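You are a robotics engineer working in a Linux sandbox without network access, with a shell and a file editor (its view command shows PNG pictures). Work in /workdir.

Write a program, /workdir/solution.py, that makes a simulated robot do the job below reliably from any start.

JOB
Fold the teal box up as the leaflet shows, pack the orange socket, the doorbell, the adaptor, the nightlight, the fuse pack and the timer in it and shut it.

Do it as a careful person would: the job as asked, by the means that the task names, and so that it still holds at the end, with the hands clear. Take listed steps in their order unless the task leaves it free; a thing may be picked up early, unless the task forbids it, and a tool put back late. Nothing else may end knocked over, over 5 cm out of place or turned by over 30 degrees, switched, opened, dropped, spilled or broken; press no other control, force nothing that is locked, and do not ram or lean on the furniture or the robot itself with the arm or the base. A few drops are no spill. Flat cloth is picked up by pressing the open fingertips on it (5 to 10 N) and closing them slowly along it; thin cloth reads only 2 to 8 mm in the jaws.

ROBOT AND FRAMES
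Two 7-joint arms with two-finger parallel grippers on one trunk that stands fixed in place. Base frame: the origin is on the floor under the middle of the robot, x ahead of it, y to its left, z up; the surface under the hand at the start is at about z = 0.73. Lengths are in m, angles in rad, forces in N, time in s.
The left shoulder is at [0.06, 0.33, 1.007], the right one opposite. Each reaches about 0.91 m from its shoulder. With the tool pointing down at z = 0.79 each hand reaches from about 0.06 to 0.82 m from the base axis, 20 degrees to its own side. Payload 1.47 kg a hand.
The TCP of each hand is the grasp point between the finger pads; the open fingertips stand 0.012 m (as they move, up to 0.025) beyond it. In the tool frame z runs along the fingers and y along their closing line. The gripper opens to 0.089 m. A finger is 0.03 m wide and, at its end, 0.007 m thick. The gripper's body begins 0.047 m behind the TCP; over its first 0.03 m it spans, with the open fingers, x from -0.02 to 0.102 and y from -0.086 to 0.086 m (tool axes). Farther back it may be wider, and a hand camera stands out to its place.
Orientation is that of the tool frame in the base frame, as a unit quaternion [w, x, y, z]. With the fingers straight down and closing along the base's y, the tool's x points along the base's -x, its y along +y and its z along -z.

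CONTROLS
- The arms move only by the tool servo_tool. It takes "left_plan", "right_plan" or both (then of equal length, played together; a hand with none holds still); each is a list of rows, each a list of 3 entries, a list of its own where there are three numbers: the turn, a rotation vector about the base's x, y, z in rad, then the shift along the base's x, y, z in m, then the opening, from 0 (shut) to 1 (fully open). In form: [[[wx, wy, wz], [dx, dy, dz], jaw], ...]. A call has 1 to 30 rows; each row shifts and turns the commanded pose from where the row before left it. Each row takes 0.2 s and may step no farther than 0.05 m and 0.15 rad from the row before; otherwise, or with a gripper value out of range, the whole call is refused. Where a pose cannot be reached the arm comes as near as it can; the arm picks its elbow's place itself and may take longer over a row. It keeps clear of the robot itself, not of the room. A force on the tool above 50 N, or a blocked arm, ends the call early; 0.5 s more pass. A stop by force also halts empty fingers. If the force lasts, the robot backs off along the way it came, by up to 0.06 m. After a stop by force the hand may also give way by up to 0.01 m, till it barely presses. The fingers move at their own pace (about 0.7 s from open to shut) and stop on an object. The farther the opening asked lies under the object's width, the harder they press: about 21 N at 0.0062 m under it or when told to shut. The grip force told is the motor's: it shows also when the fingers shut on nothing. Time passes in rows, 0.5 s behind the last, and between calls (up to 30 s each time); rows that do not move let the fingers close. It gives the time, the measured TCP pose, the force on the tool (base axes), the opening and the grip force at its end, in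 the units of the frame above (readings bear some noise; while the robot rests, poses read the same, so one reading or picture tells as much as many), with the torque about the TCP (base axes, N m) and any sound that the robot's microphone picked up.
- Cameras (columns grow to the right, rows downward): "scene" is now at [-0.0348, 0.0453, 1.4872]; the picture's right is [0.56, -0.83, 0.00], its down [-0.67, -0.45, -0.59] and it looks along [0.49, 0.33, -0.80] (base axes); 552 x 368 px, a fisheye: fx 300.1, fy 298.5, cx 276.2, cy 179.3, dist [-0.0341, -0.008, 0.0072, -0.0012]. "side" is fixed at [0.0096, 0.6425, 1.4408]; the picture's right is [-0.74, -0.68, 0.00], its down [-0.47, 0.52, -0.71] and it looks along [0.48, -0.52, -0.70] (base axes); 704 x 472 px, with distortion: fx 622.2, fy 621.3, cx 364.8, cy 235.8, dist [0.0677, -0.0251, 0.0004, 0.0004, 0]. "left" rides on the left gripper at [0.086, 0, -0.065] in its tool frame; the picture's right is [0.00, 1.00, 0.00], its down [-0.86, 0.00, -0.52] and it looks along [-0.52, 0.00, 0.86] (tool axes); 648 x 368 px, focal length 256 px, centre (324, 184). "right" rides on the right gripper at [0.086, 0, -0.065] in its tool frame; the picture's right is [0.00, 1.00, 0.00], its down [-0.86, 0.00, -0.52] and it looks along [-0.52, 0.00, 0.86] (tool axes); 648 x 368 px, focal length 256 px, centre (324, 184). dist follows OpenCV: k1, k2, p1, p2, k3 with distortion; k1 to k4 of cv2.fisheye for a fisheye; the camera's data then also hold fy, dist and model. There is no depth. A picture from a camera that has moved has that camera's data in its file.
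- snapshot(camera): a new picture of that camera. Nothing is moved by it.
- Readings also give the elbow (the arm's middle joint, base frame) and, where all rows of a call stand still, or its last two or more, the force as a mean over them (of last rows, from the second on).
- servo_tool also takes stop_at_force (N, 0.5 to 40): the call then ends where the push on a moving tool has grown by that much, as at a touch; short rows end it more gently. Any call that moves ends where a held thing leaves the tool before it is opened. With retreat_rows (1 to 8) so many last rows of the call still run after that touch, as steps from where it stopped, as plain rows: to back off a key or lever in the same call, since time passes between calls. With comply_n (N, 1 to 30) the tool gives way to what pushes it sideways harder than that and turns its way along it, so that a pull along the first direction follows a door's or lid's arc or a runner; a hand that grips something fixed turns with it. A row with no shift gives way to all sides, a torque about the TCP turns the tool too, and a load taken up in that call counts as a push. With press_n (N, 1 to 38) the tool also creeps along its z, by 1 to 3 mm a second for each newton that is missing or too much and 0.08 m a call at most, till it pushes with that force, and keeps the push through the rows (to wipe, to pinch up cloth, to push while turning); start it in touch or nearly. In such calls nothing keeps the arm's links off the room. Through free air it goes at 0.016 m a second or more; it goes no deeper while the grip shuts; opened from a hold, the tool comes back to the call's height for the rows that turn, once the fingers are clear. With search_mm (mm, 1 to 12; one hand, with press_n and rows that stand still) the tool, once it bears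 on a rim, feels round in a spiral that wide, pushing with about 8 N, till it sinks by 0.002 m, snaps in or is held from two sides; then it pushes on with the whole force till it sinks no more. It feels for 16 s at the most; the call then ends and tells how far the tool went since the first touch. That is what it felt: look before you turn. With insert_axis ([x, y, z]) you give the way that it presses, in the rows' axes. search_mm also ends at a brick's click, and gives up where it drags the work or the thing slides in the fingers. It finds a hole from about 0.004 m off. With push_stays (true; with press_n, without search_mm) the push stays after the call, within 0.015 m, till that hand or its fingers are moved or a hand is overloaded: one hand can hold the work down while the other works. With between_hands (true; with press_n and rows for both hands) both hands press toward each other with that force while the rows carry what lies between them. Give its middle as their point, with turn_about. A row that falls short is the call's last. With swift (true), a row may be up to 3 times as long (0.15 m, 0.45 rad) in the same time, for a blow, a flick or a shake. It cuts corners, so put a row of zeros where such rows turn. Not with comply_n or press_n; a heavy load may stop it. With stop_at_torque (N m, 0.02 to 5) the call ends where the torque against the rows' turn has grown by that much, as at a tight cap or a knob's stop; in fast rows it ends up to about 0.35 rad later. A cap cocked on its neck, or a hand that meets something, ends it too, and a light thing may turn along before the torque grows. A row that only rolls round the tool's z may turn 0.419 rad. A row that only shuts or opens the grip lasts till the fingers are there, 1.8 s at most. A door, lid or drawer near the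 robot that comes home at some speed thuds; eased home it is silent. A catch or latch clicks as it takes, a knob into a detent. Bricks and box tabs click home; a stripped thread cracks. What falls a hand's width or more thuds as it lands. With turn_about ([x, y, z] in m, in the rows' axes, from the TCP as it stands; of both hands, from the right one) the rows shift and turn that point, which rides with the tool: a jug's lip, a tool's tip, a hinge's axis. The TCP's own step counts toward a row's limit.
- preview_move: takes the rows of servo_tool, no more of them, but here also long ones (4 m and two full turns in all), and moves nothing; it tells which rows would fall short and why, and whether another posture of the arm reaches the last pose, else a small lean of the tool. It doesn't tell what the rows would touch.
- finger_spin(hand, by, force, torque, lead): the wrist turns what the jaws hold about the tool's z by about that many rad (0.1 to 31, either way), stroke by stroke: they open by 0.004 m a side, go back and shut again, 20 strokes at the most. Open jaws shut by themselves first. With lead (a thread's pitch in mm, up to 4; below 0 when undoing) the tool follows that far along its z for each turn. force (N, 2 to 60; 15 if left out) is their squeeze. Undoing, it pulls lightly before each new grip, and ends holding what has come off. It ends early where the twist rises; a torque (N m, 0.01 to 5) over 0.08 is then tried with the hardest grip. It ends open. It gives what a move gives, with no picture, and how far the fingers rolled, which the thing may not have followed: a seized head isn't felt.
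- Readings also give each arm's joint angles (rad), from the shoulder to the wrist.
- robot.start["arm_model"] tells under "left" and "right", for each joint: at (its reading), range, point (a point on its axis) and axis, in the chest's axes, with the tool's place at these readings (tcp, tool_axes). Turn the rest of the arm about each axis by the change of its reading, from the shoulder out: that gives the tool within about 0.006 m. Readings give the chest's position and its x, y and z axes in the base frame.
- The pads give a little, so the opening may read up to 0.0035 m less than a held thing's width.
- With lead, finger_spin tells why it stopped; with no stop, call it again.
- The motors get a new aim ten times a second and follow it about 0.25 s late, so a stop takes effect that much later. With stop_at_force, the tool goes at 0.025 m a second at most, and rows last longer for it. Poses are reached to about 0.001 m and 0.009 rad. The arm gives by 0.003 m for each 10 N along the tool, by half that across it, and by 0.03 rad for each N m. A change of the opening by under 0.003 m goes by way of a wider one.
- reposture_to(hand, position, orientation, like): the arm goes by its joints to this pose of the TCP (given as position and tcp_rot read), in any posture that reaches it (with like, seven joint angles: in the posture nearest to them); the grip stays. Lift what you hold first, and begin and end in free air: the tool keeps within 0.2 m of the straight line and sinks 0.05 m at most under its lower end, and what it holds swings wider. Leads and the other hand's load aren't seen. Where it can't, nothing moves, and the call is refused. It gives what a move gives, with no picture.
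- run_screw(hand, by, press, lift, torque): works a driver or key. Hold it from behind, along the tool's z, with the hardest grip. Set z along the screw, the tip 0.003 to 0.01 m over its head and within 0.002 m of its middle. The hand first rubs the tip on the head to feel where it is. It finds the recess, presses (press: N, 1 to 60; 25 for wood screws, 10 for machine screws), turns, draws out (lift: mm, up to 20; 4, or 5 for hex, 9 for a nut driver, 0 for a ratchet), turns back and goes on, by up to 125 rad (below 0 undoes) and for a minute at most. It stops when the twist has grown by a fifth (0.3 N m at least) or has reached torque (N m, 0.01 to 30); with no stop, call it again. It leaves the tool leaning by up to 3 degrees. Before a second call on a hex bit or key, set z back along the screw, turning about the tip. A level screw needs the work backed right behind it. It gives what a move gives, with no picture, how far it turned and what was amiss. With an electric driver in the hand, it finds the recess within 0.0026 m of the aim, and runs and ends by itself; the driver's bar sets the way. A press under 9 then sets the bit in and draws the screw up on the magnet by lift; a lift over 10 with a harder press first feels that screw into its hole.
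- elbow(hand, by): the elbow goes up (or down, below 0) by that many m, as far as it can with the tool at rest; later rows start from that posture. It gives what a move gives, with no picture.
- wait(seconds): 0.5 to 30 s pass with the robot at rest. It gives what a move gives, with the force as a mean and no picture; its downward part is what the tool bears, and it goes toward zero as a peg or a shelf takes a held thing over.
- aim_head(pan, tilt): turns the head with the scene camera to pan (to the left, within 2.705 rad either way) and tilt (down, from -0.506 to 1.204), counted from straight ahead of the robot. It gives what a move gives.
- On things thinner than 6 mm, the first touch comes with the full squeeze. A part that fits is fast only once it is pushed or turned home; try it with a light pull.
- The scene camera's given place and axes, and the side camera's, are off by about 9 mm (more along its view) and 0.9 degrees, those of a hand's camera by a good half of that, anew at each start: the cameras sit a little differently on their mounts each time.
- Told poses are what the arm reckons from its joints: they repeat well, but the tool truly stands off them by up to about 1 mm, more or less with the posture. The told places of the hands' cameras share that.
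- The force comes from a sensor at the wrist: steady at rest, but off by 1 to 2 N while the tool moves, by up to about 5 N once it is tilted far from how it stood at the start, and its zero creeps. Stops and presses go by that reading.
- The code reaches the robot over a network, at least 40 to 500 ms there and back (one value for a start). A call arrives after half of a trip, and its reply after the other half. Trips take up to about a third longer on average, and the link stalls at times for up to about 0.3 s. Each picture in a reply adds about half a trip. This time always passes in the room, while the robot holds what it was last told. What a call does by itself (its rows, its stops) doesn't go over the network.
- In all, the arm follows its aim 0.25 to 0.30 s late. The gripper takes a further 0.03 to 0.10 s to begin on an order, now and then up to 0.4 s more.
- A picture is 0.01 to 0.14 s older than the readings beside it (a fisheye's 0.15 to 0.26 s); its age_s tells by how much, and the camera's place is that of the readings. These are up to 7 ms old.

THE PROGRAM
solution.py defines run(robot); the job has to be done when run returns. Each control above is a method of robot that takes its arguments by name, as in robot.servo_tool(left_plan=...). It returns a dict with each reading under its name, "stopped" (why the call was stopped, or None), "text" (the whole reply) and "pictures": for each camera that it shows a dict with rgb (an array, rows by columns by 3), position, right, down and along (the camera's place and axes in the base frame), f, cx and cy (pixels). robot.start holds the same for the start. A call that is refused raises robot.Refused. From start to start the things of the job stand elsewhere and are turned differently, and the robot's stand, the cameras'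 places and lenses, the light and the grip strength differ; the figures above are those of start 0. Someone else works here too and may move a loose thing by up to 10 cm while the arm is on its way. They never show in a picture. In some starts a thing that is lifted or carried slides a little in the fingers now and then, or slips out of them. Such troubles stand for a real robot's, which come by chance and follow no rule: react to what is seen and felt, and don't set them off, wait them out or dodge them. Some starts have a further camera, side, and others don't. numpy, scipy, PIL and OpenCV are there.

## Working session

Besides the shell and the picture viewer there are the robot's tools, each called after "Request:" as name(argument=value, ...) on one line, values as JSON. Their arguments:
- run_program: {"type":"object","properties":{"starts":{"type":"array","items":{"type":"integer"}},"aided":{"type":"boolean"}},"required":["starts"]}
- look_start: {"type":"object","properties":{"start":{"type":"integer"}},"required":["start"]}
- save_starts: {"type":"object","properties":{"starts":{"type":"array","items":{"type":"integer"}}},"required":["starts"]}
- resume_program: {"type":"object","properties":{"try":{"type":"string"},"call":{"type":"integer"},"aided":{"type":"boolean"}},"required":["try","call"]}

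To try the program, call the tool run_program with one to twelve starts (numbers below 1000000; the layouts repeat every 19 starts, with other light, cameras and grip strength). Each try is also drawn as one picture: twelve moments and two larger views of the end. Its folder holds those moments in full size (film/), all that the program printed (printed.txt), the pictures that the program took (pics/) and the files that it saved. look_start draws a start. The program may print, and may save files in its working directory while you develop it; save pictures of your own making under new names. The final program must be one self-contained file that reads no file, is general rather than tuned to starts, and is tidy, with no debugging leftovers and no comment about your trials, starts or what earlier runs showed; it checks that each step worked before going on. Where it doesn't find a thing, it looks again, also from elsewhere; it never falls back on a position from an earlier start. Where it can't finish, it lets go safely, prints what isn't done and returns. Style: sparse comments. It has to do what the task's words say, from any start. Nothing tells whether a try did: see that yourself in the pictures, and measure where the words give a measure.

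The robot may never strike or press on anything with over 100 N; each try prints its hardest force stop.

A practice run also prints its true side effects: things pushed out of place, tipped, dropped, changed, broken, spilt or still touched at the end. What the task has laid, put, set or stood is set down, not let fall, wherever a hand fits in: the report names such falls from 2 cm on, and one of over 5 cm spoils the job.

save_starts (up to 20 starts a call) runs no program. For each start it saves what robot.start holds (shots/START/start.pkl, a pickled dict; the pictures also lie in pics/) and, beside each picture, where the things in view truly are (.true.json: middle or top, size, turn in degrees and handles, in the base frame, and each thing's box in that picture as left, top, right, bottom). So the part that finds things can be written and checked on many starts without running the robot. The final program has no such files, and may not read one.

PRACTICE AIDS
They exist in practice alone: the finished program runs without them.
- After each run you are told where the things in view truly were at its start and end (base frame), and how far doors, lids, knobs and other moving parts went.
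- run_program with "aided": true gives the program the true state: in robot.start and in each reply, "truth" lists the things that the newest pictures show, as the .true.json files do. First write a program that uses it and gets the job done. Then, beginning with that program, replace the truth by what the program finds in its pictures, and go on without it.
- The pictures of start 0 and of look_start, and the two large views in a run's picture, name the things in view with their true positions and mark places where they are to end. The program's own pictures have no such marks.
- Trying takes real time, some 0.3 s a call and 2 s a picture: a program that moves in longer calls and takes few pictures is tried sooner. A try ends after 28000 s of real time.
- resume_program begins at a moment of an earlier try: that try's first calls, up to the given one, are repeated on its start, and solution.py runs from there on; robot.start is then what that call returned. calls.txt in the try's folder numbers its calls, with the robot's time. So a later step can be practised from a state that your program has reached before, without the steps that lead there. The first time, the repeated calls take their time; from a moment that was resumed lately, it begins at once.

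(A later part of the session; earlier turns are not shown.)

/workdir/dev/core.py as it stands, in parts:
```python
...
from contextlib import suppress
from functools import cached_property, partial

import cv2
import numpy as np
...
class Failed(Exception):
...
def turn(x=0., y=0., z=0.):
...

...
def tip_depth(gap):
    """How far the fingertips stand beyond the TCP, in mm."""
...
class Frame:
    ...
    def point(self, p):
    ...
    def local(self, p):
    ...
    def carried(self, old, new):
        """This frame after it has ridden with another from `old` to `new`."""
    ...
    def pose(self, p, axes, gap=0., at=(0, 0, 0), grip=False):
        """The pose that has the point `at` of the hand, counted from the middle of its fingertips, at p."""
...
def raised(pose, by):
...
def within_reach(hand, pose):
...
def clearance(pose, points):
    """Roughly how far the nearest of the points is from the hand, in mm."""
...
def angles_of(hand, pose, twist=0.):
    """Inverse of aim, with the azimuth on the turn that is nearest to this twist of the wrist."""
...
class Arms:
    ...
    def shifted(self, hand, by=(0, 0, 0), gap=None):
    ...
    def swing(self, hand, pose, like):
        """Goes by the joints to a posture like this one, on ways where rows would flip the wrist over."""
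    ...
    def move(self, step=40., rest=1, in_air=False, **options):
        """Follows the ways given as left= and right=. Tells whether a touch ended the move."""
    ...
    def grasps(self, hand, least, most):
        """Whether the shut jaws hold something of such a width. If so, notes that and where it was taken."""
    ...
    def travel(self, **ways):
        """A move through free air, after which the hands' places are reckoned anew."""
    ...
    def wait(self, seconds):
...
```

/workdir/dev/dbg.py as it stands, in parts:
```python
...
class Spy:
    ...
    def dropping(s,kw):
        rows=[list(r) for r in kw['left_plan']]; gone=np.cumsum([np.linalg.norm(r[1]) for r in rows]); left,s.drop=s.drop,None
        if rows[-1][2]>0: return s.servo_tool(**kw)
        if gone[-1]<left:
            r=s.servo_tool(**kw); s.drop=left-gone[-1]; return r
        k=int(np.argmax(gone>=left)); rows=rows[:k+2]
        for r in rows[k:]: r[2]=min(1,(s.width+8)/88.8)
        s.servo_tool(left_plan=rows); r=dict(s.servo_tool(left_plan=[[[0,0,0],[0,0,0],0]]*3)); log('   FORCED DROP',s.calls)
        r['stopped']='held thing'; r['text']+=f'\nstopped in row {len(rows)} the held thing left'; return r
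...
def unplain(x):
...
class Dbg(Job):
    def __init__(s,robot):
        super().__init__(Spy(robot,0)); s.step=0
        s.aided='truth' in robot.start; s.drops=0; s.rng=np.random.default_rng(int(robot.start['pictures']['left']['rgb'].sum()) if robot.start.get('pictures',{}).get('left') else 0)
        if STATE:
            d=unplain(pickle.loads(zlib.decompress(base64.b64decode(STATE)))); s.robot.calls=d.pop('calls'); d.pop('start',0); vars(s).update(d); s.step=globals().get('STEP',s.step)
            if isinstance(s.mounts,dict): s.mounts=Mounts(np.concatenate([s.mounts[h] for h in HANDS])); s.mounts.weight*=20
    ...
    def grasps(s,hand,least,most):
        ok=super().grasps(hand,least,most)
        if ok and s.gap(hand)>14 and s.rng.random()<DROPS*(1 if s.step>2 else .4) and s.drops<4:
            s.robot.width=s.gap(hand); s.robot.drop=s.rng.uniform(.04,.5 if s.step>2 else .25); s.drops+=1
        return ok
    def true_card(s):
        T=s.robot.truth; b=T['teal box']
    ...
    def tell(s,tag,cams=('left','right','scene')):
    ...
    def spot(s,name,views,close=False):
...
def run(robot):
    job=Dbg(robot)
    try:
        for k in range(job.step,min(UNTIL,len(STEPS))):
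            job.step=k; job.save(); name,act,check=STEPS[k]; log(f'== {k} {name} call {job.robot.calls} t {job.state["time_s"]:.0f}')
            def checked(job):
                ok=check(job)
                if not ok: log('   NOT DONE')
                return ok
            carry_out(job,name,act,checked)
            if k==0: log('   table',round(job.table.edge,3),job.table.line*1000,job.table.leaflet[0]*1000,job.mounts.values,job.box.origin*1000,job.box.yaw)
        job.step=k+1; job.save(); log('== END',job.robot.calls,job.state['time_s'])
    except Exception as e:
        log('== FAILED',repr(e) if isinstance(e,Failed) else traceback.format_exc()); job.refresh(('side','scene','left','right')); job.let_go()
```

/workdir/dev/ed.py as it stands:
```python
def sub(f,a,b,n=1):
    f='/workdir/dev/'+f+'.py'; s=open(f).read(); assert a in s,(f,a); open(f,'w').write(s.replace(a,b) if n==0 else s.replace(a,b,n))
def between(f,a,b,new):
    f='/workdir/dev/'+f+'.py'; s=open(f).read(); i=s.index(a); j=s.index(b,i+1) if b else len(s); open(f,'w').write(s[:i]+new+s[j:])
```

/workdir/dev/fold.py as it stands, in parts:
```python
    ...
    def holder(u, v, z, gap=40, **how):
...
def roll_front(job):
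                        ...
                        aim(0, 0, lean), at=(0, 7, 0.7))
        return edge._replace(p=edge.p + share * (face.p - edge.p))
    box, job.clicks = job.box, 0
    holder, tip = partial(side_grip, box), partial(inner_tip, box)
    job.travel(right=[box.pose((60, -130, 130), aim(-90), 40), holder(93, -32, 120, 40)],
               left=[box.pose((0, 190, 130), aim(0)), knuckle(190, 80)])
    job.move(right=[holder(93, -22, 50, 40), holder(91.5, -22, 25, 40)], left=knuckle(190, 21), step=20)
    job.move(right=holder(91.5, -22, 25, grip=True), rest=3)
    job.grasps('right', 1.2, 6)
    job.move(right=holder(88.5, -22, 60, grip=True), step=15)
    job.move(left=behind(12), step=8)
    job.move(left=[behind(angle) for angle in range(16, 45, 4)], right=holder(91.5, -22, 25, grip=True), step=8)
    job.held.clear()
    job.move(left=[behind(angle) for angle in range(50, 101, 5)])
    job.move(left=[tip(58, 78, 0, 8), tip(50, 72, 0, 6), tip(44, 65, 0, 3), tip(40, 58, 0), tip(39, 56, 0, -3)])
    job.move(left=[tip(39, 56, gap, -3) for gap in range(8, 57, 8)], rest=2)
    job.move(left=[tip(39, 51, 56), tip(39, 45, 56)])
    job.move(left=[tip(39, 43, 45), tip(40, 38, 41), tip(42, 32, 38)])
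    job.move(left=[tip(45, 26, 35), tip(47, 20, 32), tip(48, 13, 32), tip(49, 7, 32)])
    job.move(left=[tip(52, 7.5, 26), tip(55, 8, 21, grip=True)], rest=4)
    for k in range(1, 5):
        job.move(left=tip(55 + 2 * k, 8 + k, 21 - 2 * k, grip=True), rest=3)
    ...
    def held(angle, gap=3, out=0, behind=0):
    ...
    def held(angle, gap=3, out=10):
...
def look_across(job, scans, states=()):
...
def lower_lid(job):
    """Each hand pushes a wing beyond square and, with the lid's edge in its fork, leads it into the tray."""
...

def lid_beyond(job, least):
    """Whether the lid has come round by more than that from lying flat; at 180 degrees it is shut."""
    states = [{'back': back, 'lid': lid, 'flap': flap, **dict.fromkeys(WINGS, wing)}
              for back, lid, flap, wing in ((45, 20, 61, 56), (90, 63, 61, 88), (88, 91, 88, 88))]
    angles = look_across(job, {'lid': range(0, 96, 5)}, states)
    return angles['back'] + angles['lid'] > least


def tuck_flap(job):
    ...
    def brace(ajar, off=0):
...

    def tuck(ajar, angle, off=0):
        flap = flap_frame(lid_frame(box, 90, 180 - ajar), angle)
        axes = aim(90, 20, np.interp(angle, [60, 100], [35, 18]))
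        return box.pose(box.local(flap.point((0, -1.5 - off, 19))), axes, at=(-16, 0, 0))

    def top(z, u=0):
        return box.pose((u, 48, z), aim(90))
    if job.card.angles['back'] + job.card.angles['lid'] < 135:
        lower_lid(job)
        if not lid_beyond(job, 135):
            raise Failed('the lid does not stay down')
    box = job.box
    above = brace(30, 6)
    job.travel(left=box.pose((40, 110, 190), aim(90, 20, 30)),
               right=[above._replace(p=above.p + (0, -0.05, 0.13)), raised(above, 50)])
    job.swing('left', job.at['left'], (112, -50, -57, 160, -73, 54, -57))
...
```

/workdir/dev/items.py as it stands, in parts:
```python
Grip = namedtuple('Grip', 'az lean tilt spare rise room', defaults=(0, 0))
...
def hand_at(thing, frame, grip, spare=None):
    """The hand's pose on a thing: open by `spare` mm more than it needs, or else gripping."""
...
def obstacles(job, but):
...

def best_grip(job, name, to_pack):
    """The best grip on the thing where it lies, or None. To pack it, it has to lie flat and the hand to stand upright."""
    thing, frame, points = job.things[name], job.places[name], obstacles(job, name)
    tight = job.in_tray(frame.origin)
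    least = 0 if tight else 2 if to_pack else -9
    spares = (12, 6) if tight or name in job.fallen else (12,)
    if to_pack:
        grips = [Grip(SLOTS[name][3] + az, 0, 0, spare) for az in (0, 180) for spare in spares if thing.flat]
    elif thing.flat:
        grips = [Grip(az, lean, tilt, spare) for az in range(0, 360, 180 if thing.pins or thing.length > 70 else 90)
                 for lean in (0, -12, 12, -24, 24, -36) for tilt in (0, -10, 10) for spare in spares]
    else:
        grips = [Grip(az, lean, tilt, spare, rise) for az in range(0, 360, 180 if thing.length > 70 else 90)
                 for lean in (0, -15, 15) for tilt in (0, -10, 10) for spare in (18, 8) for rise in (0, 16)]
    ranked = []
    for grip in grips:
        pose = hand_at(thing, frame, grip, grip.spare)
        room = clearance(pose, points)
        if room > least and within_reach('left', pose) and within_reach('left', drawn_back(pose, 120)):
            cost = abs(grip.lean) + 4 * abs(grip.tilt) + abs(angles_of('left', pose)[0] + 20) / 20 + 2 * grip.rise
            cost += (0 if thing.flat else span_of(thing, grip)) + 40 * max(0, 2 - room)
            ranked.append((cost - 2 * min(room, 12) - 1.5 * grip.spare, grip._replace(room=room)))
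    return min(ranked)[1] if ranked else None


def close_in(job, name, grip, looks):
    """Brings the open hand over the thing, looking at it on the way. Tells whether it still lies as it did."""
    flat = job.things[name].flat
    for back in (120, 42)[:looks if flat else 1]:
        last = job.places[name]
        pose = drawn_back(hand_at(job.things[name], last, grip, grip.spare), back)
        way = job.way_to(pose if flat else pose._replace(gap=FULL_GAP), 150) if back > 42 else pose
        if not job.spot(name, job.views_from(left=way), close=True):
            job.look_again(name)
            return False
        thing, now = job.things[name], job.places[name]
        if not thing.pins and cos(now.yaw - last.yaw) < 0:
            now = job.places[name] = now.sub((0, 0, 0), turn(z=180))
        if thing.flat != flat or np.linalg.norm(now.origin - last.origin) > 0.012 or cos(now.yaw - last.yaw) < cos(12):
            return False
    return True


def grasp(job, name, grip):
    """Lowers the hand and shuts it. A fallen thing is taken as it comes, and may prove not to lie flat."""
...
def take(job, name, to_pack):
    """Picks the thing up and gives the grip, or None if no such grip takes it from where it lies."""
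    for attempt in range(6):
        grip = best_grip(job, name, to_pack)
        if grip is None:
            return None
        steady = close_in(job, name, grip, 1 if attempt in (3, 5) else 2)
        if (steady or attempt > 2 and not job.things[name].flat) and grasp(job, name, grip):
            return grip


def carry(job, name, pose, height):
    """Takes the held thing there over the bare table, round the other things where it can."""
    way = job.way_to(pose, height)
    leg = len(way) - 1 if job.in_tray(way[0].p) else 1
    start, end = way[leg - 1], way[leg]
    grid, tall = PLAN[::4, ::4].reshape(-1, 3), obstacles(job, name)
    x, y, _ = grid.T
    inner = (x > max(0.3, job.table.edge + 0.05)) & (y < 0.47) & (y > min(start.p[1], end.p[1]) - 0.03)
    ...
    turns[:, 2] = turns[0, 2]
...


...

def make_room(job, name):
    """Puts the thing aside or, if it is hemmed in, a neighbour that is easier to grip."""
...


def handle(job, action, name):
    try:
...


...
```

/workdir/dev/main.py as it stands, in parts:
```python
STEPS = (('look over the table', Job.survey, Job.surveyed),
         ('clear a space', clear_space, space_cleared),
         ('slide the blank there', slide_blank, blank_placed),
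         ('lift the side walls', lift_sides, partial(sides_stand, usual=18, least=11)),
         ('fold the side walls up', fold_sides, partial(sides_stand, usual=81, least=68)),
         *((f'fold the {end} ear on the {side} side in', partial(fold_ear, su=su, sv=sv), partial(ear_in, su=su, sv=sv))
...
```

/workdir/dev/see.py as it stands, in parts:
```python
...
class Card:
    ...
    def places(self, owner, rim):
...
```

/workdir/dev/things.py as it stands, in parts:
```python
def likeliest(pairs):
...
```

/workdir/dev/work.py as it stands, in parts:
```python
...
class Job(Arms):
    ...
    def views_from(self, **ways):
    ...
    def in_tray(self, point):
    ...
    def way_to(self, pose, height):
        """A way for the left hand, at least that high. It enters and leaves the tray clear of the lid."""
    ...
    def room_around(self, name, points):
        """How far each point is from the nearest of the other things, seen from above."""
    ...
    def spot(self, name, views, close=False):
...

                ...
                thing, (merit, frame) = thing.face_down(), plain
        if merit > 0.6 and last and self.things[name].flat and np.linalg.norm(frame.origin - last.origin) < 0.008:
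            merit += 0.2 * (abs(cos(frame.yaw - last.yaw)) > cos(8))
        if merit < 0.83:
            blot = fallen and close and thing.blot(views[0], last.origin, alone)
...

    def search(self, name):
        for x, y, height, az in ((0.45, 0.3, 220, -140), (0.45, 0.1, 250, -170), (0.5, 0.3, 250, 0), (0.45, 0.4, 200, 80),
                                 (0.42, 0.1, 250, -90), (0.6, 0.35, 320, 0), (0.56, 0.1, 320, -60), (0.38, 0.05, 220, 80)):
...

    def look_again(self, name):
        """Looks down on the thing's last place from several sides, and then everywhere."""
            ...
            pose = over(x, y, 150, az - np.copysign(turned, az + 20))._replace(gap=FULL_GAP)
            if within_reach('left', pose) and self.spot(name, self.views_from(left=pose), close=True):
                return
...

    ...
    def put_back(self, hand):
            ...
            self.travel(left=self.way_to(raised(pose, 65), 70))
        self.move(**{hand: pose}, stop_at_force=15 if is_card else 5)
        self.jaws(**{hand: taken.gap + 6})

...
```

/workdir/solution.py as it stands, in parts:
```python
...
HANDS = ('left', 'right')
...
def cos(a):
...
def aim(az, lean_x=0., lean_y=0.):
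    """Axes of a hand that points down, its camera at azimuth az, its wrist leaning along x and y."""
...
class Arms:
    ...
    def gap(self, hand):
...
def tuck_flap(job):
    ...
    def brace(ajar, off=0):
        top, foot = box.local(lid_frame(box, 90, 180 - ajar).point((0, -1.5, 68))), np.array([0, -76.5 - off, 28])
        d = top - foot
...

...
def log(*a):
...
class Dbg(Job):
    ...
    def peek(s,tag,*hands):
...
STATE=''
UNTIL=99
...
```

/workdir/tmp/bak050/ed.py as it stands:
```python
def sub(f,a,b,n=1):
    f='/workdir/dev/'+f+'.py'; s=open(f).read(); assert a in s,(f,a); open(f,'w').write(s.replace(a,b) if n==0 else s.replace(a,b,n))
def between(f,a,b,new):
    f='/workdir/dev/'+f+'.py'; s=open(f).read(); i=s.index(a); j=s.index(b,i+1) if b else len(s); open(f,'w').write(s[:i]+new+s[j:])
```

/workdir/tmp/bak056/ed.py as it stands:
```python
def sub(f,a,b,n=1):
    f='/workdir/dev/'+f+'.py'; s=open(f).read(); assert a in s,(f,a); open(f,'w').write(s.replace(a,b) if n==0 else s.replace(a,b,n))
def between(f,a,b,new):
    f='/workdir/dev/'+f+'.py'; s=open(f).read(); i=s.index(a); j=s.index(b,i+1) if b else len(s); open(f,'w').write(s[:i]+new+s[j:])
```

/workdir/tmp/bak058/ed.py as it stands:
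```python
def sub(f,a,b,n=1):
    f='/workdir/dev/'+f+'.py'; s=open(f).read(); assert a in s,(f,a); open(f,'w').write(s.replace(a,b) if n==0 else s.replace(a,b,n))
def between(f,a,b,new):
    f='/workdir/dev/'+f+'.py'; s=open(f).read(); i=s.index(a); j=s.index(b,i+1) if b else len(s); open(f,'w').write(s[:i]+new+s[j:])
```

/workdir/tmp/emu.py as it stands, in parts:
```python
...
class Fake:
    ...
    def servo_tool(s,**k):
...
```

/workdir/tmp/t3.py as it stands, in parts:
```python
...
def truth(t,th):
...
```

```bash
cd /workdir && python3 - <<'E'
exec(open('dev/ed.py').read())
# --- neighbours
sub('work','''        if merit > 0.6 and last and self.things[name].flat and np.linalg.norm(frame.origin - last.origin) < 0.008:
            merit += 0.2 * (abs(cos(frame.yaw - last.yaw)) > cos(8))
''','''        if merit > 0.6 and last:
            stayed = np.linalg.norm(frame.origin - last.origin) < 0.008 and abs(cos(frame.yaw - last.yaw)) > cos(8)
            crowded = self.room_around(name, frame.point(thing.rim)).min() < 5
            merit += 0.2 if stayed and self.things[name].flat else 0.06 * crowded
''')
sub('work','''    def search(self, name):
''','''    def neighbours(self, name):
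        """The thing itself and the loose things close to it, with their distances."""
        apart = {other: np.linalg.norm(frame.origin - self.places[name].origin) for other, frame in self.places.items()}
        return {other: distance for other, distance in apart.items() if distance < 0.085 and other not in self.packed}

    def spot_from(self, name, way):
        """Looks from the end of this way at the thing's last place; what lies beside it may have moved too."""
        views = self.views_from(left=way)
        for other in self.neighbours(name):
            if other != name:
                self.spot(other, views)
        return self.spot(name, views, close=True)

    def search(self, name):
''')
sub('work',"self.spot(name, self.views_from(left=pose), close=True):","self.spot_from(name, pose):")
sub('work',"stop_at_force=15 if is_card else 5)","stop_at_force=8 if is_card else 5)")
sub('items',"        if not job.spot(name, job.views_from(left=way), close=True):","        if not job.spot_from(name, way):")
sub('items','''cos(now.yaw - last.yaw) < cos(12):
            return False
    return True
''','''cos(now.yaw - last.yaw) < cos(12):
            return False
    return clearance(hand_at(thing, now, grip, grip.spare), obstacles(job, name)) > min(grip.room - 3, 0)
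''')
sub('items',"def best_grip(job, name, to_pack):","def best_grip(job, name, to_pack, missed=()):")
sub('items',"    spares = (12, 6) if tight or name in job.fallen else (12,)\n","    spares = (12,) if to_pack and not tight and name not in job.fallen else (12, 6)\n")
sub('items','''            ranked.append((cost - 2 * min(room, 12)''','''            cost += 60 * sum((grip.az - old.az) % 180 == 0 and grip.rise == old.rise for old in missed)
            ranked.append((cost - 2 * min(room, 12)''')
between('items',"    for attempt in range(6):\n        grip = best_grip(job, name, to_pack)","def carry(",'''    missed = []
    for attempt in range(6):
        grip = best_grip(job, name, to_pack, missed)
        if grip is None or attempt and grip.room < 0 and job.things[name].flat:
            return None
        if close_in(job, name, grip, 1 if attempt in (3, 5) else 2) or attempt > 2 and not job.things[name].flat:
            if grasp(job, name, grip):
                return grip
            missed.append(grip)


''')
between('items',"def make_room(job, name):","def handle(",'''def shove(job, name):
    """Pushes a thing that the jaws can't get round out from between the others. Tells whether there was a way."""
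    thing, frame, points = job.things[name], job.places[name], obstacles(job, name)
    ranked = [(-99, None)]
    for az, by, turned in product(range(0, 360, 90), (25, 40, 55), (90, -90)):
        along = frame.sub((0, 0, 0), turn(z=az))
        behind = along.local(frame.point(thing.shell))[:, 0].min() - 7
        way = [along.pose((behind + x, 0, 7), aim(turned)) for x in (-7, by / 2, by)]
        passed = [frame.carried(along, along.sub((x, 0, 0))) for x in (by / 4, by / 2, by)]
        x, y, _ = passed[-1].origin
        if (job.table.edge + 0.05 < x < max(0.68, frame.origin[0]) and y < 0.47 and clearance(way[0], points) > 0
                and all(within_reach('left', pose) for pose in way)):
            room = max(clearance(hand_at(thing, passed[-1], Grip(a, 0, 0, 12), 12), points) for a in (0, 180))
            hit = min(0, *(job.room_around(name, place.point(thing.shell)).min() for place in passed))
            awkward = abs(angles_of('left', way[0])[0] + 20) / 90
            ranked.append((min(room, 8) + 2 * hit - by / 20 - awkward, (way, passed[-1])))
    merit, plan = likeliest(ranked)
    if merit < -20:
        return False
    way, job.places[name] = plan
    job.travel(left=job.way_to(raised(way[0], 50), 80))
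    if not job.move(left=way[0], stop_at_force=4):
        job.move(left=way[1:], stop_at_force=8)
    job.look_again(name)
    return True


def make_room(job, name):
    """Puts the thing aside or, if it is hemmed in, a neighbour that is easier to grip."""
    grips = {other: (best_grip(job, other, False), apart) for other, apart in job.neighbours(name).items()}
    ease, other = max((min(grip.room, 2) - 10 * apart if grip else -99, other) for other, (grip, apart) in grips.items())
    if ease > -1 or job.in_tray(job.places[name].origin) or not shove(job, name):
        handle(job, put_aside, other)


''')
sub('core',"from functools import cached_property, partial\n","from functools import cached_property, partial\nfrom itertools import product\n")
# --- box lowered with care
sub('fold','''    job.grasps('right', 1.2, 6)
''','''    if not job.grasps('right', 1.2, 6):
        raise Failed('the side wall was missed')
''')
sub('fold','''    job.move(left=[behind(angle) for angle in range(16, 45, 4)], right=holder(91.5, -22, 25, grip=True), step=8)
    job.held.clear()
''','''    slid = job.move(left=[behind(angle) for angle in range(16, 45, 4)], right=holder(91.5, -22, 25, grip=True),
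                    step=8, stop_at_force=9)
    job.held.clear()
    if slid:
        raise Failed('the tray has slid in the jaws')
''')
between('fold','''    if job.card.angles['back'] + job.card.angles['lid'] < 135:''',None,'''    if lid_angle(job) < 135:
        lower_lid(job)
        if not lid_beyond(job, 135):
            raise Failed('the lid does not stay down')
    box, ajar = job.box, np.clip(182 - lid_angle(job), 14, 22)
    if lid_angle(job) < 170:
        above = brace(30, 6)
        job.travel(left=box.pose((40, 110, 190), aim(90, 20, 30)),
                   right=[above._replace(p=above.p + (0, -0.05, 0.13)), raised(above, 50)])
        job.swing('left', job.at['left'], (112, -50, -57, 160, -73, 54, -57))
        job.move(right=[above, brace(ajar + 5, 3), brace(ajar + 2), brace(ajar)], step=8)
        job.move(left=[tuck(ajar, 60, 25)] + [tuck(ajar, angle) for angle in range(60, 125, 4)], step=15, rest=3)
        job.tell('pushed')
        lower = np.linspace(ajar, 14, 5)[1:]
        job.move(left=[tuck(angle, 124) for angle in lower], right=[brace(angle) for angle in lower], rest=2)
        job.tell('lowered')
        away = tuck(14, 112)._replace(p=tuck(14, 112).p + box.axes @ (0, 0.025, 0.008))
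        job.move(left=[tuck(14, 110), tuck(14, 100), tuck(14, 88), away, raised(away, 50)], step=10)
        job.tell('left')
    job.move(left=[top(130), top(98)])
    if job.move(left=top(52), stop_at_force=10) and box.local(job.at['left'].p)[2] - tip_depth(0) > 60:
        raise Failed('the flap does not go in')
    job.wait(30)
    job.move(left=[top(57), top(120), top(140, 130)], step=12,
             right=[job.shifted('right', box.axes @ by) for by in ((0, -12, 12), (0, -30, 100), (-130, -30, 120))])
''')
sub('fold','''def lid_beyond(job, least):
    """Whether the lid has come round by more than that from lying flat; at 180 degrees it is shut."""
''','''def lid_angle(job):
    """How far the lid has come round from lying flat; at 180 degrees it is shut."""
    return job.card.angles['back'] + job.card.angles['lid']


def lid_beyond(job, least):
''')
sub('fold','''    angles = look_across(job, {'lid': range(0, 96, 5)}, states)
    return angles['back'] + angles['lid'] > least
''','''    look_across(job, {'lid': range(0, 96, 5)}, states)
    return lid_angle(job) > least
''')
E
grep -n 'lid_angle' dev/fold.py
```

```text
346:    def fork(su, lid_angle, wing=99, off=0, up=0):
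347:        lid = lid_frame(box, min(89, back + (lid_angle - first) * 0.8), lid_angle)
348:        axes = aim(90 - su * np.interp(lid_angle, [51, 110], [125, 120]), 18 * su,
349:                   np.interp(lid_angle, [51, 110, 160], [-23, 0, 8]))
350:        gap = np.interp(lid_angle, [51, 65, 80, 125, 145, 162], [39, 32, 30, 31, 38, 40])
351:        gap += np.interp(lid_angle - first, [0, 14], [12, 0]) + off / 2
352:        p = wing_frame(lid, su, wing).point((su * (87 + np.interp(lid_angle, [145, 162], [24, 14])), -1.5, 100))
369:def lid_angle(job):
378:    return lid_angle(job) > least
395:    if lid_angle(job) < 135:
399:    box, ajar = job.box, np.clip(182 - lid_angle(job), 14, 22)
400:    if lid_angle(job) < 170:
```

```bash
cd /workdir && python3 - <<'E'
exec(open('dev/ed.py').read())
sub('fold',"def lid_angle(job):","def lid_turn(job):")
sub('fold',"lid_angle(job)","lid_turn(job)",0)
sub('items',"[:, 0].min() - 7\n        way = [along.pose((behind + x, 0, 7), aim(turned)) for x in (-7, by / 2, by)]","[:, 0].min() - 11\n        way = [along.pose((behind + x, 0, 7), aim(turned)) for x in (-6, by, by - 5)]")
sub('dbg',"d=unplain(pickle.loads(zlib.decompress(base64.b64decode(STATE))));","d=min((unplain(pickle.loads(zlib.decompress(base64.b64decode(x)))) for x in STATE),key=lambda d:sum(np.linalg.norm(d['at'][h].p-robot.start[h+'_position']) for h in HANDS));")
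sub('dbg',"s.servo_tool(left_plan=rows); r=","s.servo_tool(**{**kw,'left_plan':rows}); r=")
sub('dbg',"        return ok\n    def true_card","        if ok and hand=='left' and s.gap(hand)<14 and s.step in (11,13) and s.rng.random()<BOXDROPS and s.drops<2:\n            s.robot.width=s.gap(hand)+10; s.robot.drop=s.rng.uniform(.03,.12 if s.step==13 else .3); s.drops+=1\n        return ok\n    def true_card")
s=open('dev/mk').read()
s=s.replace("state=''\nif 'from' in o:\n    r,k=o['from'].split(':')","state=[]\nfor rk in o['from'].split(',') if 'from' in o else ():\n    r,k=rk.split(':')").replace("state=base64.b64encode(zlib.compress(raw)).decode()","state.append(base64.b64encode(zlib.compress(raw)).decode())").replace('src=f"TEST','src=f"BOXDROPS={o.get(\'boxdrops\',0)}\\nTEST')
open('dev/mk','w').write(s)
E
sed -i 's/^def run(robot):\n    job=Dbg/&/' dev/dbg.py; python3 - <<'E'
exec(open('/workdir/dev/ed.py').read())
sub('dbg',"        for k in range(job.step,min(UNTIL,len(STEPS))):","        for k in range(job.step,min(UNTIL if UNTIL>0 else job.step-UNTIL,len(STEPS))):")
E
dev/mk from=058_start76:16,058_start78:9,058_start88:1 until=-1
```

```text
runs/058_start76 call 548
runs/058_start78 call 207
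runs/058_start88 call 21
```

Request:
resume_program(try="058_start78", call=207, aided=true)

```text
start 78: the program ran to its end; ended at 478 s after 45 calls; force stops 0; side effects: none; picture: runs/059_start78/film.png
truly, at the start (base frame, m): teal box middle [0.483, -0.193, 0.731], turned 179.0 degrees; orange socket middle [0.496, 0.066, 0.74], turned -170.0 degrees; teal box inside top [0.483, -0.195, 0.733], turned 179.0 degrees; doorbell middle [0.564, 0.179, 0.74], turned 115.0 degrees; adaptor middle [0.726, 0.12, 0.74], turned 20.0 degrees; nightlight middle [0.711, -0.037, 0.74], turned -155.0 degrees; fuse pack middle [0.386, 0.167, 0.74], turned 161.0 degrees; timer middle [0.611, 0.03, 0.74], turned -99.0 degrees; teal box front wall middle [0.484, -0.094, 0.731], turned to -0.0 degrees (shut 90.0, open 0.0); teal box right side middle [0.367, -0.191, 0.731], turned to 0.0 degrees (shut 90.0, open 0.0); teal box right front ear middle [0.368, -0.091, 0.731], turned to -0.0 degrees (shut 90.0, open 0.0); teal box wall top middle [0.485, -0.066, 0.731], turned to -0.0 degrees (shut 90.0, open 0.0); teal box inner wall middle [0.485, -0.039, 0.731], turned to -0.0 degrees (shut 90.0, open 0.0); teal box back wall middle [0.481, -0.292, 0.731], turned to -0.0 degrees (shut 90.0, open 0.0); teal box right back ear middle [0.365, -0.289, 0.731], turned to 0.0 degrees (shut 90.0, open 0.0); teal box left side middle [0.599, -0.195, 0.731], turned to 0.0 degrees (shut 90.0, open 0.0)
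truly, at the end (base frame, m): teal box middle [0.504, -0.002, 0.732], turned 179.0 degrees; orange socket middle [0.49, 0.29, 0.74], turned 90.0 degrees; teal box inside top [0.504, -0.004, 0.733], turned 179.0 degrees; doorbell middle [0.566, 0.274, 0.74], turned 90.0 degrees; adaptor middle [0.727, 0.275, 0.74], turned 90.0 degrees; nightlight middle [0.693, 0.35, 0.74], turned -90.0 degrees; fuse pack middle [0.402, 0.275, 0.74], turned 180.0 degrees; timer middle [0.64, 0.283, 0.74], turned 180.0 degrees; teal box wall top middle [0.505, 0.069, 0.781], turned to 81.0 degrees (shut 90.0, open 0.0); teal box front wall middle [0.505, 0.072, 0.756], turned to 89.5 degrees (shut 90.0, open 0.0); teal box inner wall middle [0.505, 0.065, 0.757], turned to 98.1 degrees (shut 90.0, open 0.0); teal box right front ear middle [0.442, 0.069, 0.757], turned to 89.6 degrees (shut 90.0, open 0.0); teal box left front ear middle [0.567, 0.068, 0.756], turned to 89.6 degrees (shut 90.0, open 0.0); teal box back wall middle [0.503, -0.101, 0.732], turned to -0.0 degrees (shut 90.0, open 0.0); teal box left back ear middle [0.568, -0.071, 0.756], turned to 96.1 degrees (shut 90.0, open 0.0); teal box right back ear middle [0.439, -0.069, 0.757], turned to 96.3 degrees (shut 90.0, open 0.0)
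truly, parts that move: teal box front wall turns from 90 (shut) to 0 (open) degrees: -0 at the start, -0 to 90.6 on the way, 89.5 at the end; teal box right side turns from 90 (shut) to 0 (open) degrees: 0 at the start, 0 to 137.3 on the way, 88.8 at the end; teal box right front ear turns from 90 (shut) to 0 (open) degrees: -0 at the start, -3.9 to 146.2 on the way, 89.6 at the end; teal box wall top turns from 90 (shut) to 0 (open) degrees: -0 at the start, -0 to 97 on the way, 81 at the end; teal box inner wall turns from 90 (shut) to 0 (open) degrees: -0 at the start, -0 to 108.8 on the way, 98.1 at the end; teal box back wall turns from 90 (shut) to 0 (open) degrees: -0 at the start, -0.9 to 0.8 on the way, -0 at the end; teal box right back ear turns from 90 (shut) to 0 (open) degrees: 0 at the start, -4 to 161.7 on the way, 96.3 at the end; teal box left side turns from 90 (shut) to 0 (open) degrees: 0 at the start, 0 to 135.4 on the way, 89.7 at the end
Trouble while trying to fold and lock the front wall: the tray has slid in the jaws
```

Request:
resume_program(try="058_start76", call=548, aided=true)

```text
start 76: the program ran to its end; ended at 1230 s after 31 calls; force stops 0; side effects: none; picture: runs/060_start76/film.png
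truly, at the start (base frame, m): teal box middle [0.36, 0.038, 0.731], turned 174.0 degrees; orange socket middle [0.271, 0.306, 0.74], turned -83.0 degrees; teal box inside top [0.36, 0.037, 0.733], turned 174.0 degrees; doorbell middle [0.373, 0.266, 0.74], turned 12.0 degrees; adaptor middle [0.495, 0.377, 0.74], turned -111.0 degrees; nightlight middle [0.389, 0.363, 0.74], turned 30.0 degrees; fuse pack middle [0.615, 0.217, 0.74], turned 171.0 degrees; timer middle [0.523, 0.249, 0.74], turned 76.0 degrees; teal box left side middle [0.475, 0.025, 0.731], turned to 0.0 degrees (shut 90.0, open 0.0); teal box left front ear middle [0.486, 0.125, 0.731], turned to -0.0 degrees (shut 90.0, open 0.0); teal box front wall middle [0.371, 0.136, 0.731], turned to -0.0 degrees (shut 90.0, open 0.0); teal box wall top middle [0.374, 0.164, 0.731], turned to -0.0 degrees (shut 90.0, open 0.0); teal box inner wall middle [0.377, 0.191, 0.731], turned to -0.0 degrees (shut 90.0, open 0.0); teal box left back ear middle [0.464, -0.072, 0.731], turned to 0.0 degrees (shut 90.0, open 0.0); box leaflet middle [0.658, -0.076, 0.863], turned -92.0 degrees; teal box back wall middle [0.349, -0.06, 0.731], turned to -0.0 degrees (shut 90.0, open 0.0)
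truly, at the end (base frame, m): teal box middle [0.323, 0.002, 0.731], turned -90.0 degrees; orange socket middle [0.373, -0.033, 0.743], turned -90.0 degrees; teal box inside top [0.324, 0.002, 0.733], turned -90.0 degrees; doorbell middle [0.278, -0.002, 0.743], turned -90.0 degrees; adaptor middle [0.317, -0.052, 0.743], turned 179.0 degrees; nightlight middle [0.374, 0.053, 0.743], turned -180.0 degrees; fuse pack middle [0.32, -0.001, 0.743], turned -90.0 degrees; timer middle [0.311, 0.051, 0.743], turned 0.0 degrees; teal box left lid wing middle [0.325, 0.09, 0.762], turned to 87.7 degrees (shut 90.0, open 0.0); teal box right lid wing middle [0.325, -0.086, 0.762], turned to 87.7 degrees (shut 90.0, open 0.0); teal box left side middle [0.323, 0.094, 0.756], turned to 89.3 degrees (shut 90.0, open 0.0); teal box right side middle [0.323, -0.09, 0.756], turned to 89.2 degrees (shut 90.0, open 0.0); teal box left front ear middle [0.252, 0.064, 0.756], turned to 89.6 degrees (shut 90.0, open 0.0); teal box left back ear middle [0.394, 0.066, 0.756], turned to 89.8 degrees (shut 90.0, open 0.0); teal box right back ear middle [0.393, -0.063, 0.756], turned to 89.8 degrees (shut 90.0, open 0.0); teal box right front ear middle [0.252, -0.061, 0.756], turned to 89.6 degrees (shut 90.0, open 0.0)
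truly, parts that move: teal box left side turns from 90 (shut) to 0 (open) degrees: 0 at the start, 0 to 136.1 on the way, 89.3 at the end; teal box left front ear turns from 90 (shut) to 0 (open) degrees: -0 at the start, -2.2 to 143.1 on the way, 89.6 at the end; teal box front wall turns from 90 (shut) to 0 (open) degrees: -0 at the start, -0 to 90.6 on the way, 89.5 at the end; teal box wall top turns from 90 (shut) to 0 (open) degrees: -0 at the start, -0 to 97.5 on the way, 81.3 at the end; teal box inner wall turns from 90 (shut) to 0 (open) degrees: -0 at the start, -0 to 108.8 on the way, 97.8 at the end; teal box left back ear turns from 90 (shut) to 0 (open) degrees: 0 at the start, -2.3 to 162.1 on the way, 89.8 at the end; teal box back wall turns from 90 (shut) to 0 (open) degrees: -0 at the start, -0.4 to 90.5 on the way, 89.3 at the end; teal box left lid wing turns from 90 (shut) to 0 (open) degrees: 0 at the start, -0.3 to 107.5 on the way, 87.7 at the end
```

```bash
cd /workdir; sed 's/ J\[[^]]*\]//g' runs/059_start78/log.txt | head -26 | cut -c1-200; sed 's/ J\[[^]]*\]//g' runs/060_start76/log.txt | cut -c1-220
```

```text
== 9 fold and lock the front wall call 207 t 393
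[210 402] roll_front:1455 |l [  1.1 206.   83.6] e[ 1.1 -0.7  0.6] F[ 0.2 -0.6  0.2] g0.0 |r [ 92.1 -42.2 140.8] e[-0.9 -1.3 -1.3] F[-0.8  0.5  0.5] g39.7
[211 404] roll_front:1457 |l [ -1.3 206.2  24.5] e[-1.3 -0.5  0.5] F[ 0.1 -0.4  0.2] g0.0 |r [ 91.4 -31.3  46.9] e[-0.1 -0.4 -0.2] F[-0.9  0.6  0.6] g39.7
[212 406] roll_front:1458 |r [ 91.5 -31.2  47.9] e[ 0.  -0.   0.2] F[-0.8  0.4  0.4] g2.9
[213 407] roll_front:1461 |r [ 88.5 -31.7  82.9] e[ 0.  -0.5  0.2] F[-0.8  0.6  0.3] g3.2
[214 408] roll_front:1462 |l [ -0.3 188.1  24.3] e[-0.3  2.  -0.4] F[-0.7  3.1  0.4] g0.0
[215 410] roll_front:1463 |l [ -0.4 182.   41.3] e[0. 0. 0.] F[ 0.3 -0.4  0.4] g0.0 |r [ 93.1 -35.7  69.2] e[0. 0. 0.] F[-0.9  0.3  0.8] g3.2 || touch
   PRINT Trouble while trying to fold and lock the front wall: the tray has slid in the jaws
[216 411] let_go:959 |r [ 93.7 -35.7  69.2] e[0.6 0.  0. ] F[-0.5  0.5  0.4] g10.7
[217 413] let_go:960 |r [ 93.8 -52.6 110.9] e[0.9 0.  0. ] F[-0.8  0.4  0.4] g10.7
[218 415] let_go:961 |r [ 93.  -53.  179.6] e[ 0.1 -0.4 -0.4] F[-0.8  0.7  0.3] g10.7
[219 416] let_go:959 |l [ -0.4 181.2  40. ] e[ 0.  -0.8 -1.3] F[-0.1 -0.3  0.1] g8.1
[220 418] let_go:960 |l [ -0.9 204.1  79.5] e[-0.3 -0.3 -0.8] F[ 0.1 -0.4  0.2] g8.1
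[221 420] let_go:961 |l [ -1. 204. 179.] e[-0.4 -0.4 -1. ] F[ 0.  -0.2  0.1] g8.1
[223 425] front_locked:1501 |l [ -0.5  99.5 141.6] e[-0.5 -0.5 -0.4] F[ 0.  -0.5  0.2] g88.7 |r [   0.8 -130.4  142.6] e[ 0.8 -0.4  0.6] F[-0.1  0.7 -0.2] g88.7
   fit 225 [503.7  -3.4] -0.5 sup((452), 470) 2s  err [-0.3 -0.4] -0.5 fw=-0/-0
   NOT DONE
[227 432] roll_front:1455 |l [ -0.6 206.5  83.3] e[-0.6 -0.2  0.3] F[ 0.2 -0.4  0.1] g0.0 |r [ 92.7 -40.7 141.8] e[-0.3  0.3 -0.3] F[-1.   0.3  0.4] g40.0
[228 434] roll_front:1457 |l [  0.7 206.3  24.1] e[ 0.7 -0.4  0.1] F[ 0.2 -0.5  0.2] g0.0 |r [ 91.8 -31.   47.1] e[ 0.3 -0.  -0. ] F[-0.9  0.4  0.6] g40.0
[229 436] roll_front:1458 |r [ 91.8 -31.   47.1] e[ 0.3  0.2 -0.6] F[-0.9  0.4  0.5] g2.9
[230 437] roll_front:1461 |r [ 88.3 -31.5  82.6] e[-0.2 -0.3 -0.1] F[-1.   0.3  0.2] g2.9
[231 439] roll_front:1462 |l [ -0.3 188.5  23.9] e[-0.3  2.4 -0.8] F[-1.   4.4 -0.1] g0.0
[232 442] roll_front:1463 |l [ -0.2 161.8  70.8] e[-0.2  0.8 -1.1] F[ 0.4  2.  -1.5] g0.0 |r [ 92.8 -32.7  50.8] e[ 1.3 -1.5  3.1] F[-0.4 -2.7  4.5] g3.5
[233 445] roll_front:1468 |l [  0.3  73.6 104.1] e[0.3 0.3 0.2] F[1.  2.2 0.7] g0.0
[234 447] roll_front:1469 |l [ 1.  37.8 82.5] e[1.  0.1 2.3] F[0.4 1.7 3.6] g0.0
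[235 449] roll_front:1470 |l [-0.3 63.8 80.6] e[-0.3 -2.   1.6] F[ 1.2 -1.4  3.2] g56.3
== 16 tuck the flap in call 548 t 1141
[554 1155] tuck_flap:1709 |l [ 49.6 121.4 210.5] e[ 1.6 -0.5  0.9] F[-0.5  0.6  0.5] g0.0 |r [ -0.4 -56.8 115.9] e[-0.4  0.4 -0.3] F[-1.4 -0.2  0.5] g88.7 || right hand out of reach, approached as far as the arm can: row
[556 1159] tuck_flap:1712 |r [  0.7 -53.1  64.5] e[ 0.7 -0.1  0. ] F[-1.3 -0.5  0.5] g82.4
[557 1166] tuck_flap:1713 |l [ 7.5 75.6 99.5] e[ 0.2  1.5 -0.6] F[-0.8  3.2  0.7] g0.0
   tell pushed  lid[  0.6 -16.7  78. ] flap[ 1.1 52.3 85. ] front[ 1.2 69.3 26. ] base[ 0.7 -4.7  1. ] in bw=89 l=68 lf=98 lbe=90 rbe=90
[561 1169] tuck_flap:1716 |l [ 7.2 78.5 81.4] e[-0.1  1.1 -0.9] F[-1.3  3.3  1.4] g0.0 |r [  0.7 -52.5  63.4] e[ 0.7 -2.1  1.8] F[-0.7 -3.3  1.9] g79.6
   tell lowered  lid[  0.6 -11.7  69. ] flap[ 1.1 56.3 67. ] front[ 1.2 69.3 26. ] base[ 0.7 -4.7  1. ] in bw=90 l=74 lf=102 lbe=90 rbe=90
[565 1174] tuck_flap:1719 |l [  8.  106.4 138.3] e[ 0.7  0.  -1.4] F[-0.6  0.2  0.1] g0.0
   tell left  lid[ 0.6 -9.7 69. ] flap[ 1.1 59.3 67. ] base[ 0.7 -2.7  1. ] in bw=90 l=74 lf=97 llw=88 rlw=87 lbe=90 rbe=90
[569 1177] tuck_flap:1721 |l [ -0.1  48.6 121.5] e[-0.1  0.6 -0.8] F[ 0.1 -0.1  0.3] g0.0
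[570 1180] tuck_flap:1722 |l [-0.2 48.9 76.4] e[-0.2  0.9  0.1] F[-0.6  0.5  2.2] g0.0
[572 1216] tuck_flap:1725 |l [129.7  48.6 163.1] e[-0.3  0.6 -1.2] F[-0.1  0.3  0. ] g0.0 |r [-129.7  -80.4  182. ] e[ 0.3 -0.   0.4] F[-1.  -0.4  0.5] g79.2
[577 1229] look_across:1637 |l [169.9   0.6 190.8] e[-0.1  0.6 -1.2] F[0.1 0.1 0. ] g88.7 |r [-169.4   -0.5  192.2] e[ 0.6 -0.5  0.2] F[ 0.2 -0.1  0.2] g88.7 || left hand out of reach, approached as far as the arm can: r
   fit 579 [322.4   1.4] 89.9 sup((493), 516) 2s  err [-0.6  0.6] -0.1 l=91/91 lbe=100/90 rbe=99/90
== END 579 1228.9
```

```bash
cd /workdir; for d in runs/058*; do echo -n "$d: "; grep -E 'roll_front|fold_front' $d/log.txt | grep -o 'heard.*' | cut -c1-60 | tr '\n' ';'; grep -c fold_front $d/log.txt; done
```

```text
runs/058_start76: heard: click, click;5
runs/058_start78: 0
runs/058_start80: heard: click, click;5
runs/058_start81: heard: click, click;5
runs/058_start83: heard: click, click;5
runs/058_start84: heard: click, click;5
runs/058_start85: heard: click, click;5
runs/058_start86: heard: click, click;5
runs/058_start88: 0
runs/058_start89: heard: click, click;5
runs/058_start91: heard: click, click;5
runs/058_start93: heard: click, click;5
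```

```bash
cd /workdir && python3 - <<'E'
exec(open('dev/ed.py').read())
for t in ('pushed','lowered','left'): sub('fold',f"        job.tell('{t}')\n","")
sub('fold',"range(60, 125, 4)], step=15","range(60, 133, 4)], step=15")
sub('fold',"tuck(angle, 124)","tuck(angle, 132)")
sub('fold',"[tuck(14, 110), tuck(14, 100), tuck(14, 88), away, raised(away, 50)], step=10)","[tuck(14, angle) for angle in range(120, 87, -8)] + [away, raised(away, 50)], step=10)")
sub('fold',"np.array([0, -76.5 - off, 28])","np.array([0, -75.5 - off, 28])")
E
dev/mk from=058_start78:9 until=-1 peek=1; cat >> solution.py <<'E'
def experiment(job):
    def top(z,u=0): return job.box.pose((u,70.5,z),aim(0))
    job.travel(left=[top(130),top(66)])
    for f in (8,15,25,35):
        job.move(left=top(62)); job.move(left=top(25),stop_at_force=f); job.move(left=top(110),step=20); job.peek(f'press {f}','left')
        log('   ',[(n,job.robot.truth['teal box '+n]['now']) for n in ('wall top','inner wall','front wall')])
STEPS=STEPS[:10]+(('x',experiment,lambda j:True),); UNTIL=11
E
```

```text
runs/058_start78 call 207
```

Request:
resume_program(try="058_start78", call=207, aided=true)

```text
start 78: the program ran to its end; ended at 471 s after 46 calls; force stops 0; side effects: none; picture: runs/061_start78/film.png
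truly, at the start (base frame, m): teal box middle [0.483, -0.193, 0.731], turned 179.0 degrees; orange socket middle [0.496, 0.066, 0.74], turned -170.0 degrees; teal box inside top [0.483, -0.195, 0.733], turned 179.0 degrees; doorbell middle [0.564, 0.179, 0.74], turned 115.0 degrees; adaptor middle [0.726, 0.12, 0.74], turned 20.0 degrees; nightlight middle [0.711, -0.037, 0.74], turned -155.0 degrees; fuse pack middle [0.386, 0.167, 0.74], turned 161.0 degrees; timer middle [0.611, 0.03, 0.74], turned -99.0 degrees; teal box front wall middle [0.484, -0.094, 0.731], turned to -0.0 degrees (shut 90.0, open 0.0); teal box right side middle [0.367, -0.191, 0.731], turned to 0.0 degrees (shut 90.0, open 0.0); teal box right front ear middle [0.368, -0.091, 0.731], turned to -0.0 degrees (shut 90.0, open 0.0); teal box wall top middle [0.485, -0.066, 0.731], turned to -0.0 degrees (shut 90.0, open 0.0); teal box inner wall middle [0.485, -0.039, 0.731], turned to -0.0 degrees (shut 90.0, open 0.0); teal box back wall middle [0.481, -0.292, 0.731], turned to -0.0 degrees (shut 90.0, open 0.0); teal box right back ear middle [0.365, -0.289, 0.731], turned to 0.0 degrees (shut 90.0, open 0.0); teal box left side middle [0.599, -0.195, 0.731], turned to 0.0 degrees (shut 90.0, open 0.0)
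truly, at the end (base frame, m): teal box middle [0.511, -0.002, 0.732], turned 179.0 degrees; orange socket middle [0.49, 0.29, 0.74], turned 90.0 degrees; teal box inside top [0.511, -0.003, 0.733], turned 179.0 degrees; doorbell middle [0.566, 0.274, 0.74], turned 90.0 degrees; adaptor middle [0.727, 0.275, 0.74], turned 90.0 degrees; nightlight middle [0.693, 0.35, 0.74], turned -90.0 degrees; fuse pack middle [0.402, 0.275, 0.74], turned 180.0 degrees; timer middle [0.64, 0.283, 0.74], turned 180.0 degrees; teal box wall top middle [0.512, 0.069, 0.781], turned to 89.0 degrees (shut 90.0, open 0.0); teal box inner wall middle [0.512, 0.065, 0.757], turned to 90.1 degrees (shut 90.0, open 0.0); teal box front wall middle [0.512, 0.073, 0.756], turned to 89.4 degrees (shut 90.0, open 0.0); teal box right front ear middle [0.45, 0.071, 0.756], turned to 89.6 degrees (shut 90.0, open 0.0); teal box left front ear middle [0.574, 0.068, 0.756], turned to 89.6 degrees (shut 90.0, open 0.0); teal box right back ear middle [0.445, -0.068, 0.756], turned to 96.3 degrees (shut 90.0, open 0.0); teal box back wall middle [0.508, -0.1, 0.732], turned to -0.0 degrees (shut 90.0, open 0.0); teal box left back ear middle [0.573, -0.071, 0.756], turned to 96.1 degrees (shut 90.0, open 0.0)
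truly, parts that move: teal box front wall turns from 90 (shut) to 0 (open) degrees: -0 at the start, -0 to 90.7 on the way, 89.4 at the end; teal box right side turns from 90 (shut) to 0 (open) degrees: 0 at the start, 0 to 90.1 on the way, 89.2 at the end; teal box right front ear turns from 90 (shut) to 0 (open) degrees: -0 at the start, -0 to 98 on the way, 89.6 at the end; teal box wall top turns from 90 (shut) to 0 (open) degrees: -0 at the start, -0 to 97.5 on the way, 89 at the end; teal box inner wall turns from 90 (shut) to 0 (open) degrees: -0 at the start, -0 to 108.3 on the way, 90.1 at the end; teal box back wall turns from 90 (shut) to 0 (open) degrees: -0 at the start, -0.2 to 0.6 on the way, -0 at the end; teal box right back ear turns from 90 (shut) to 0 (open) degrees: 0 at the start, 0 to 96.7 on the way, 96.3 at the end; teal box left side turns from 90 (shut) to 0 (open) degrees: 0 at the start, 0 to 90 on the way, 89.9 at the end
```

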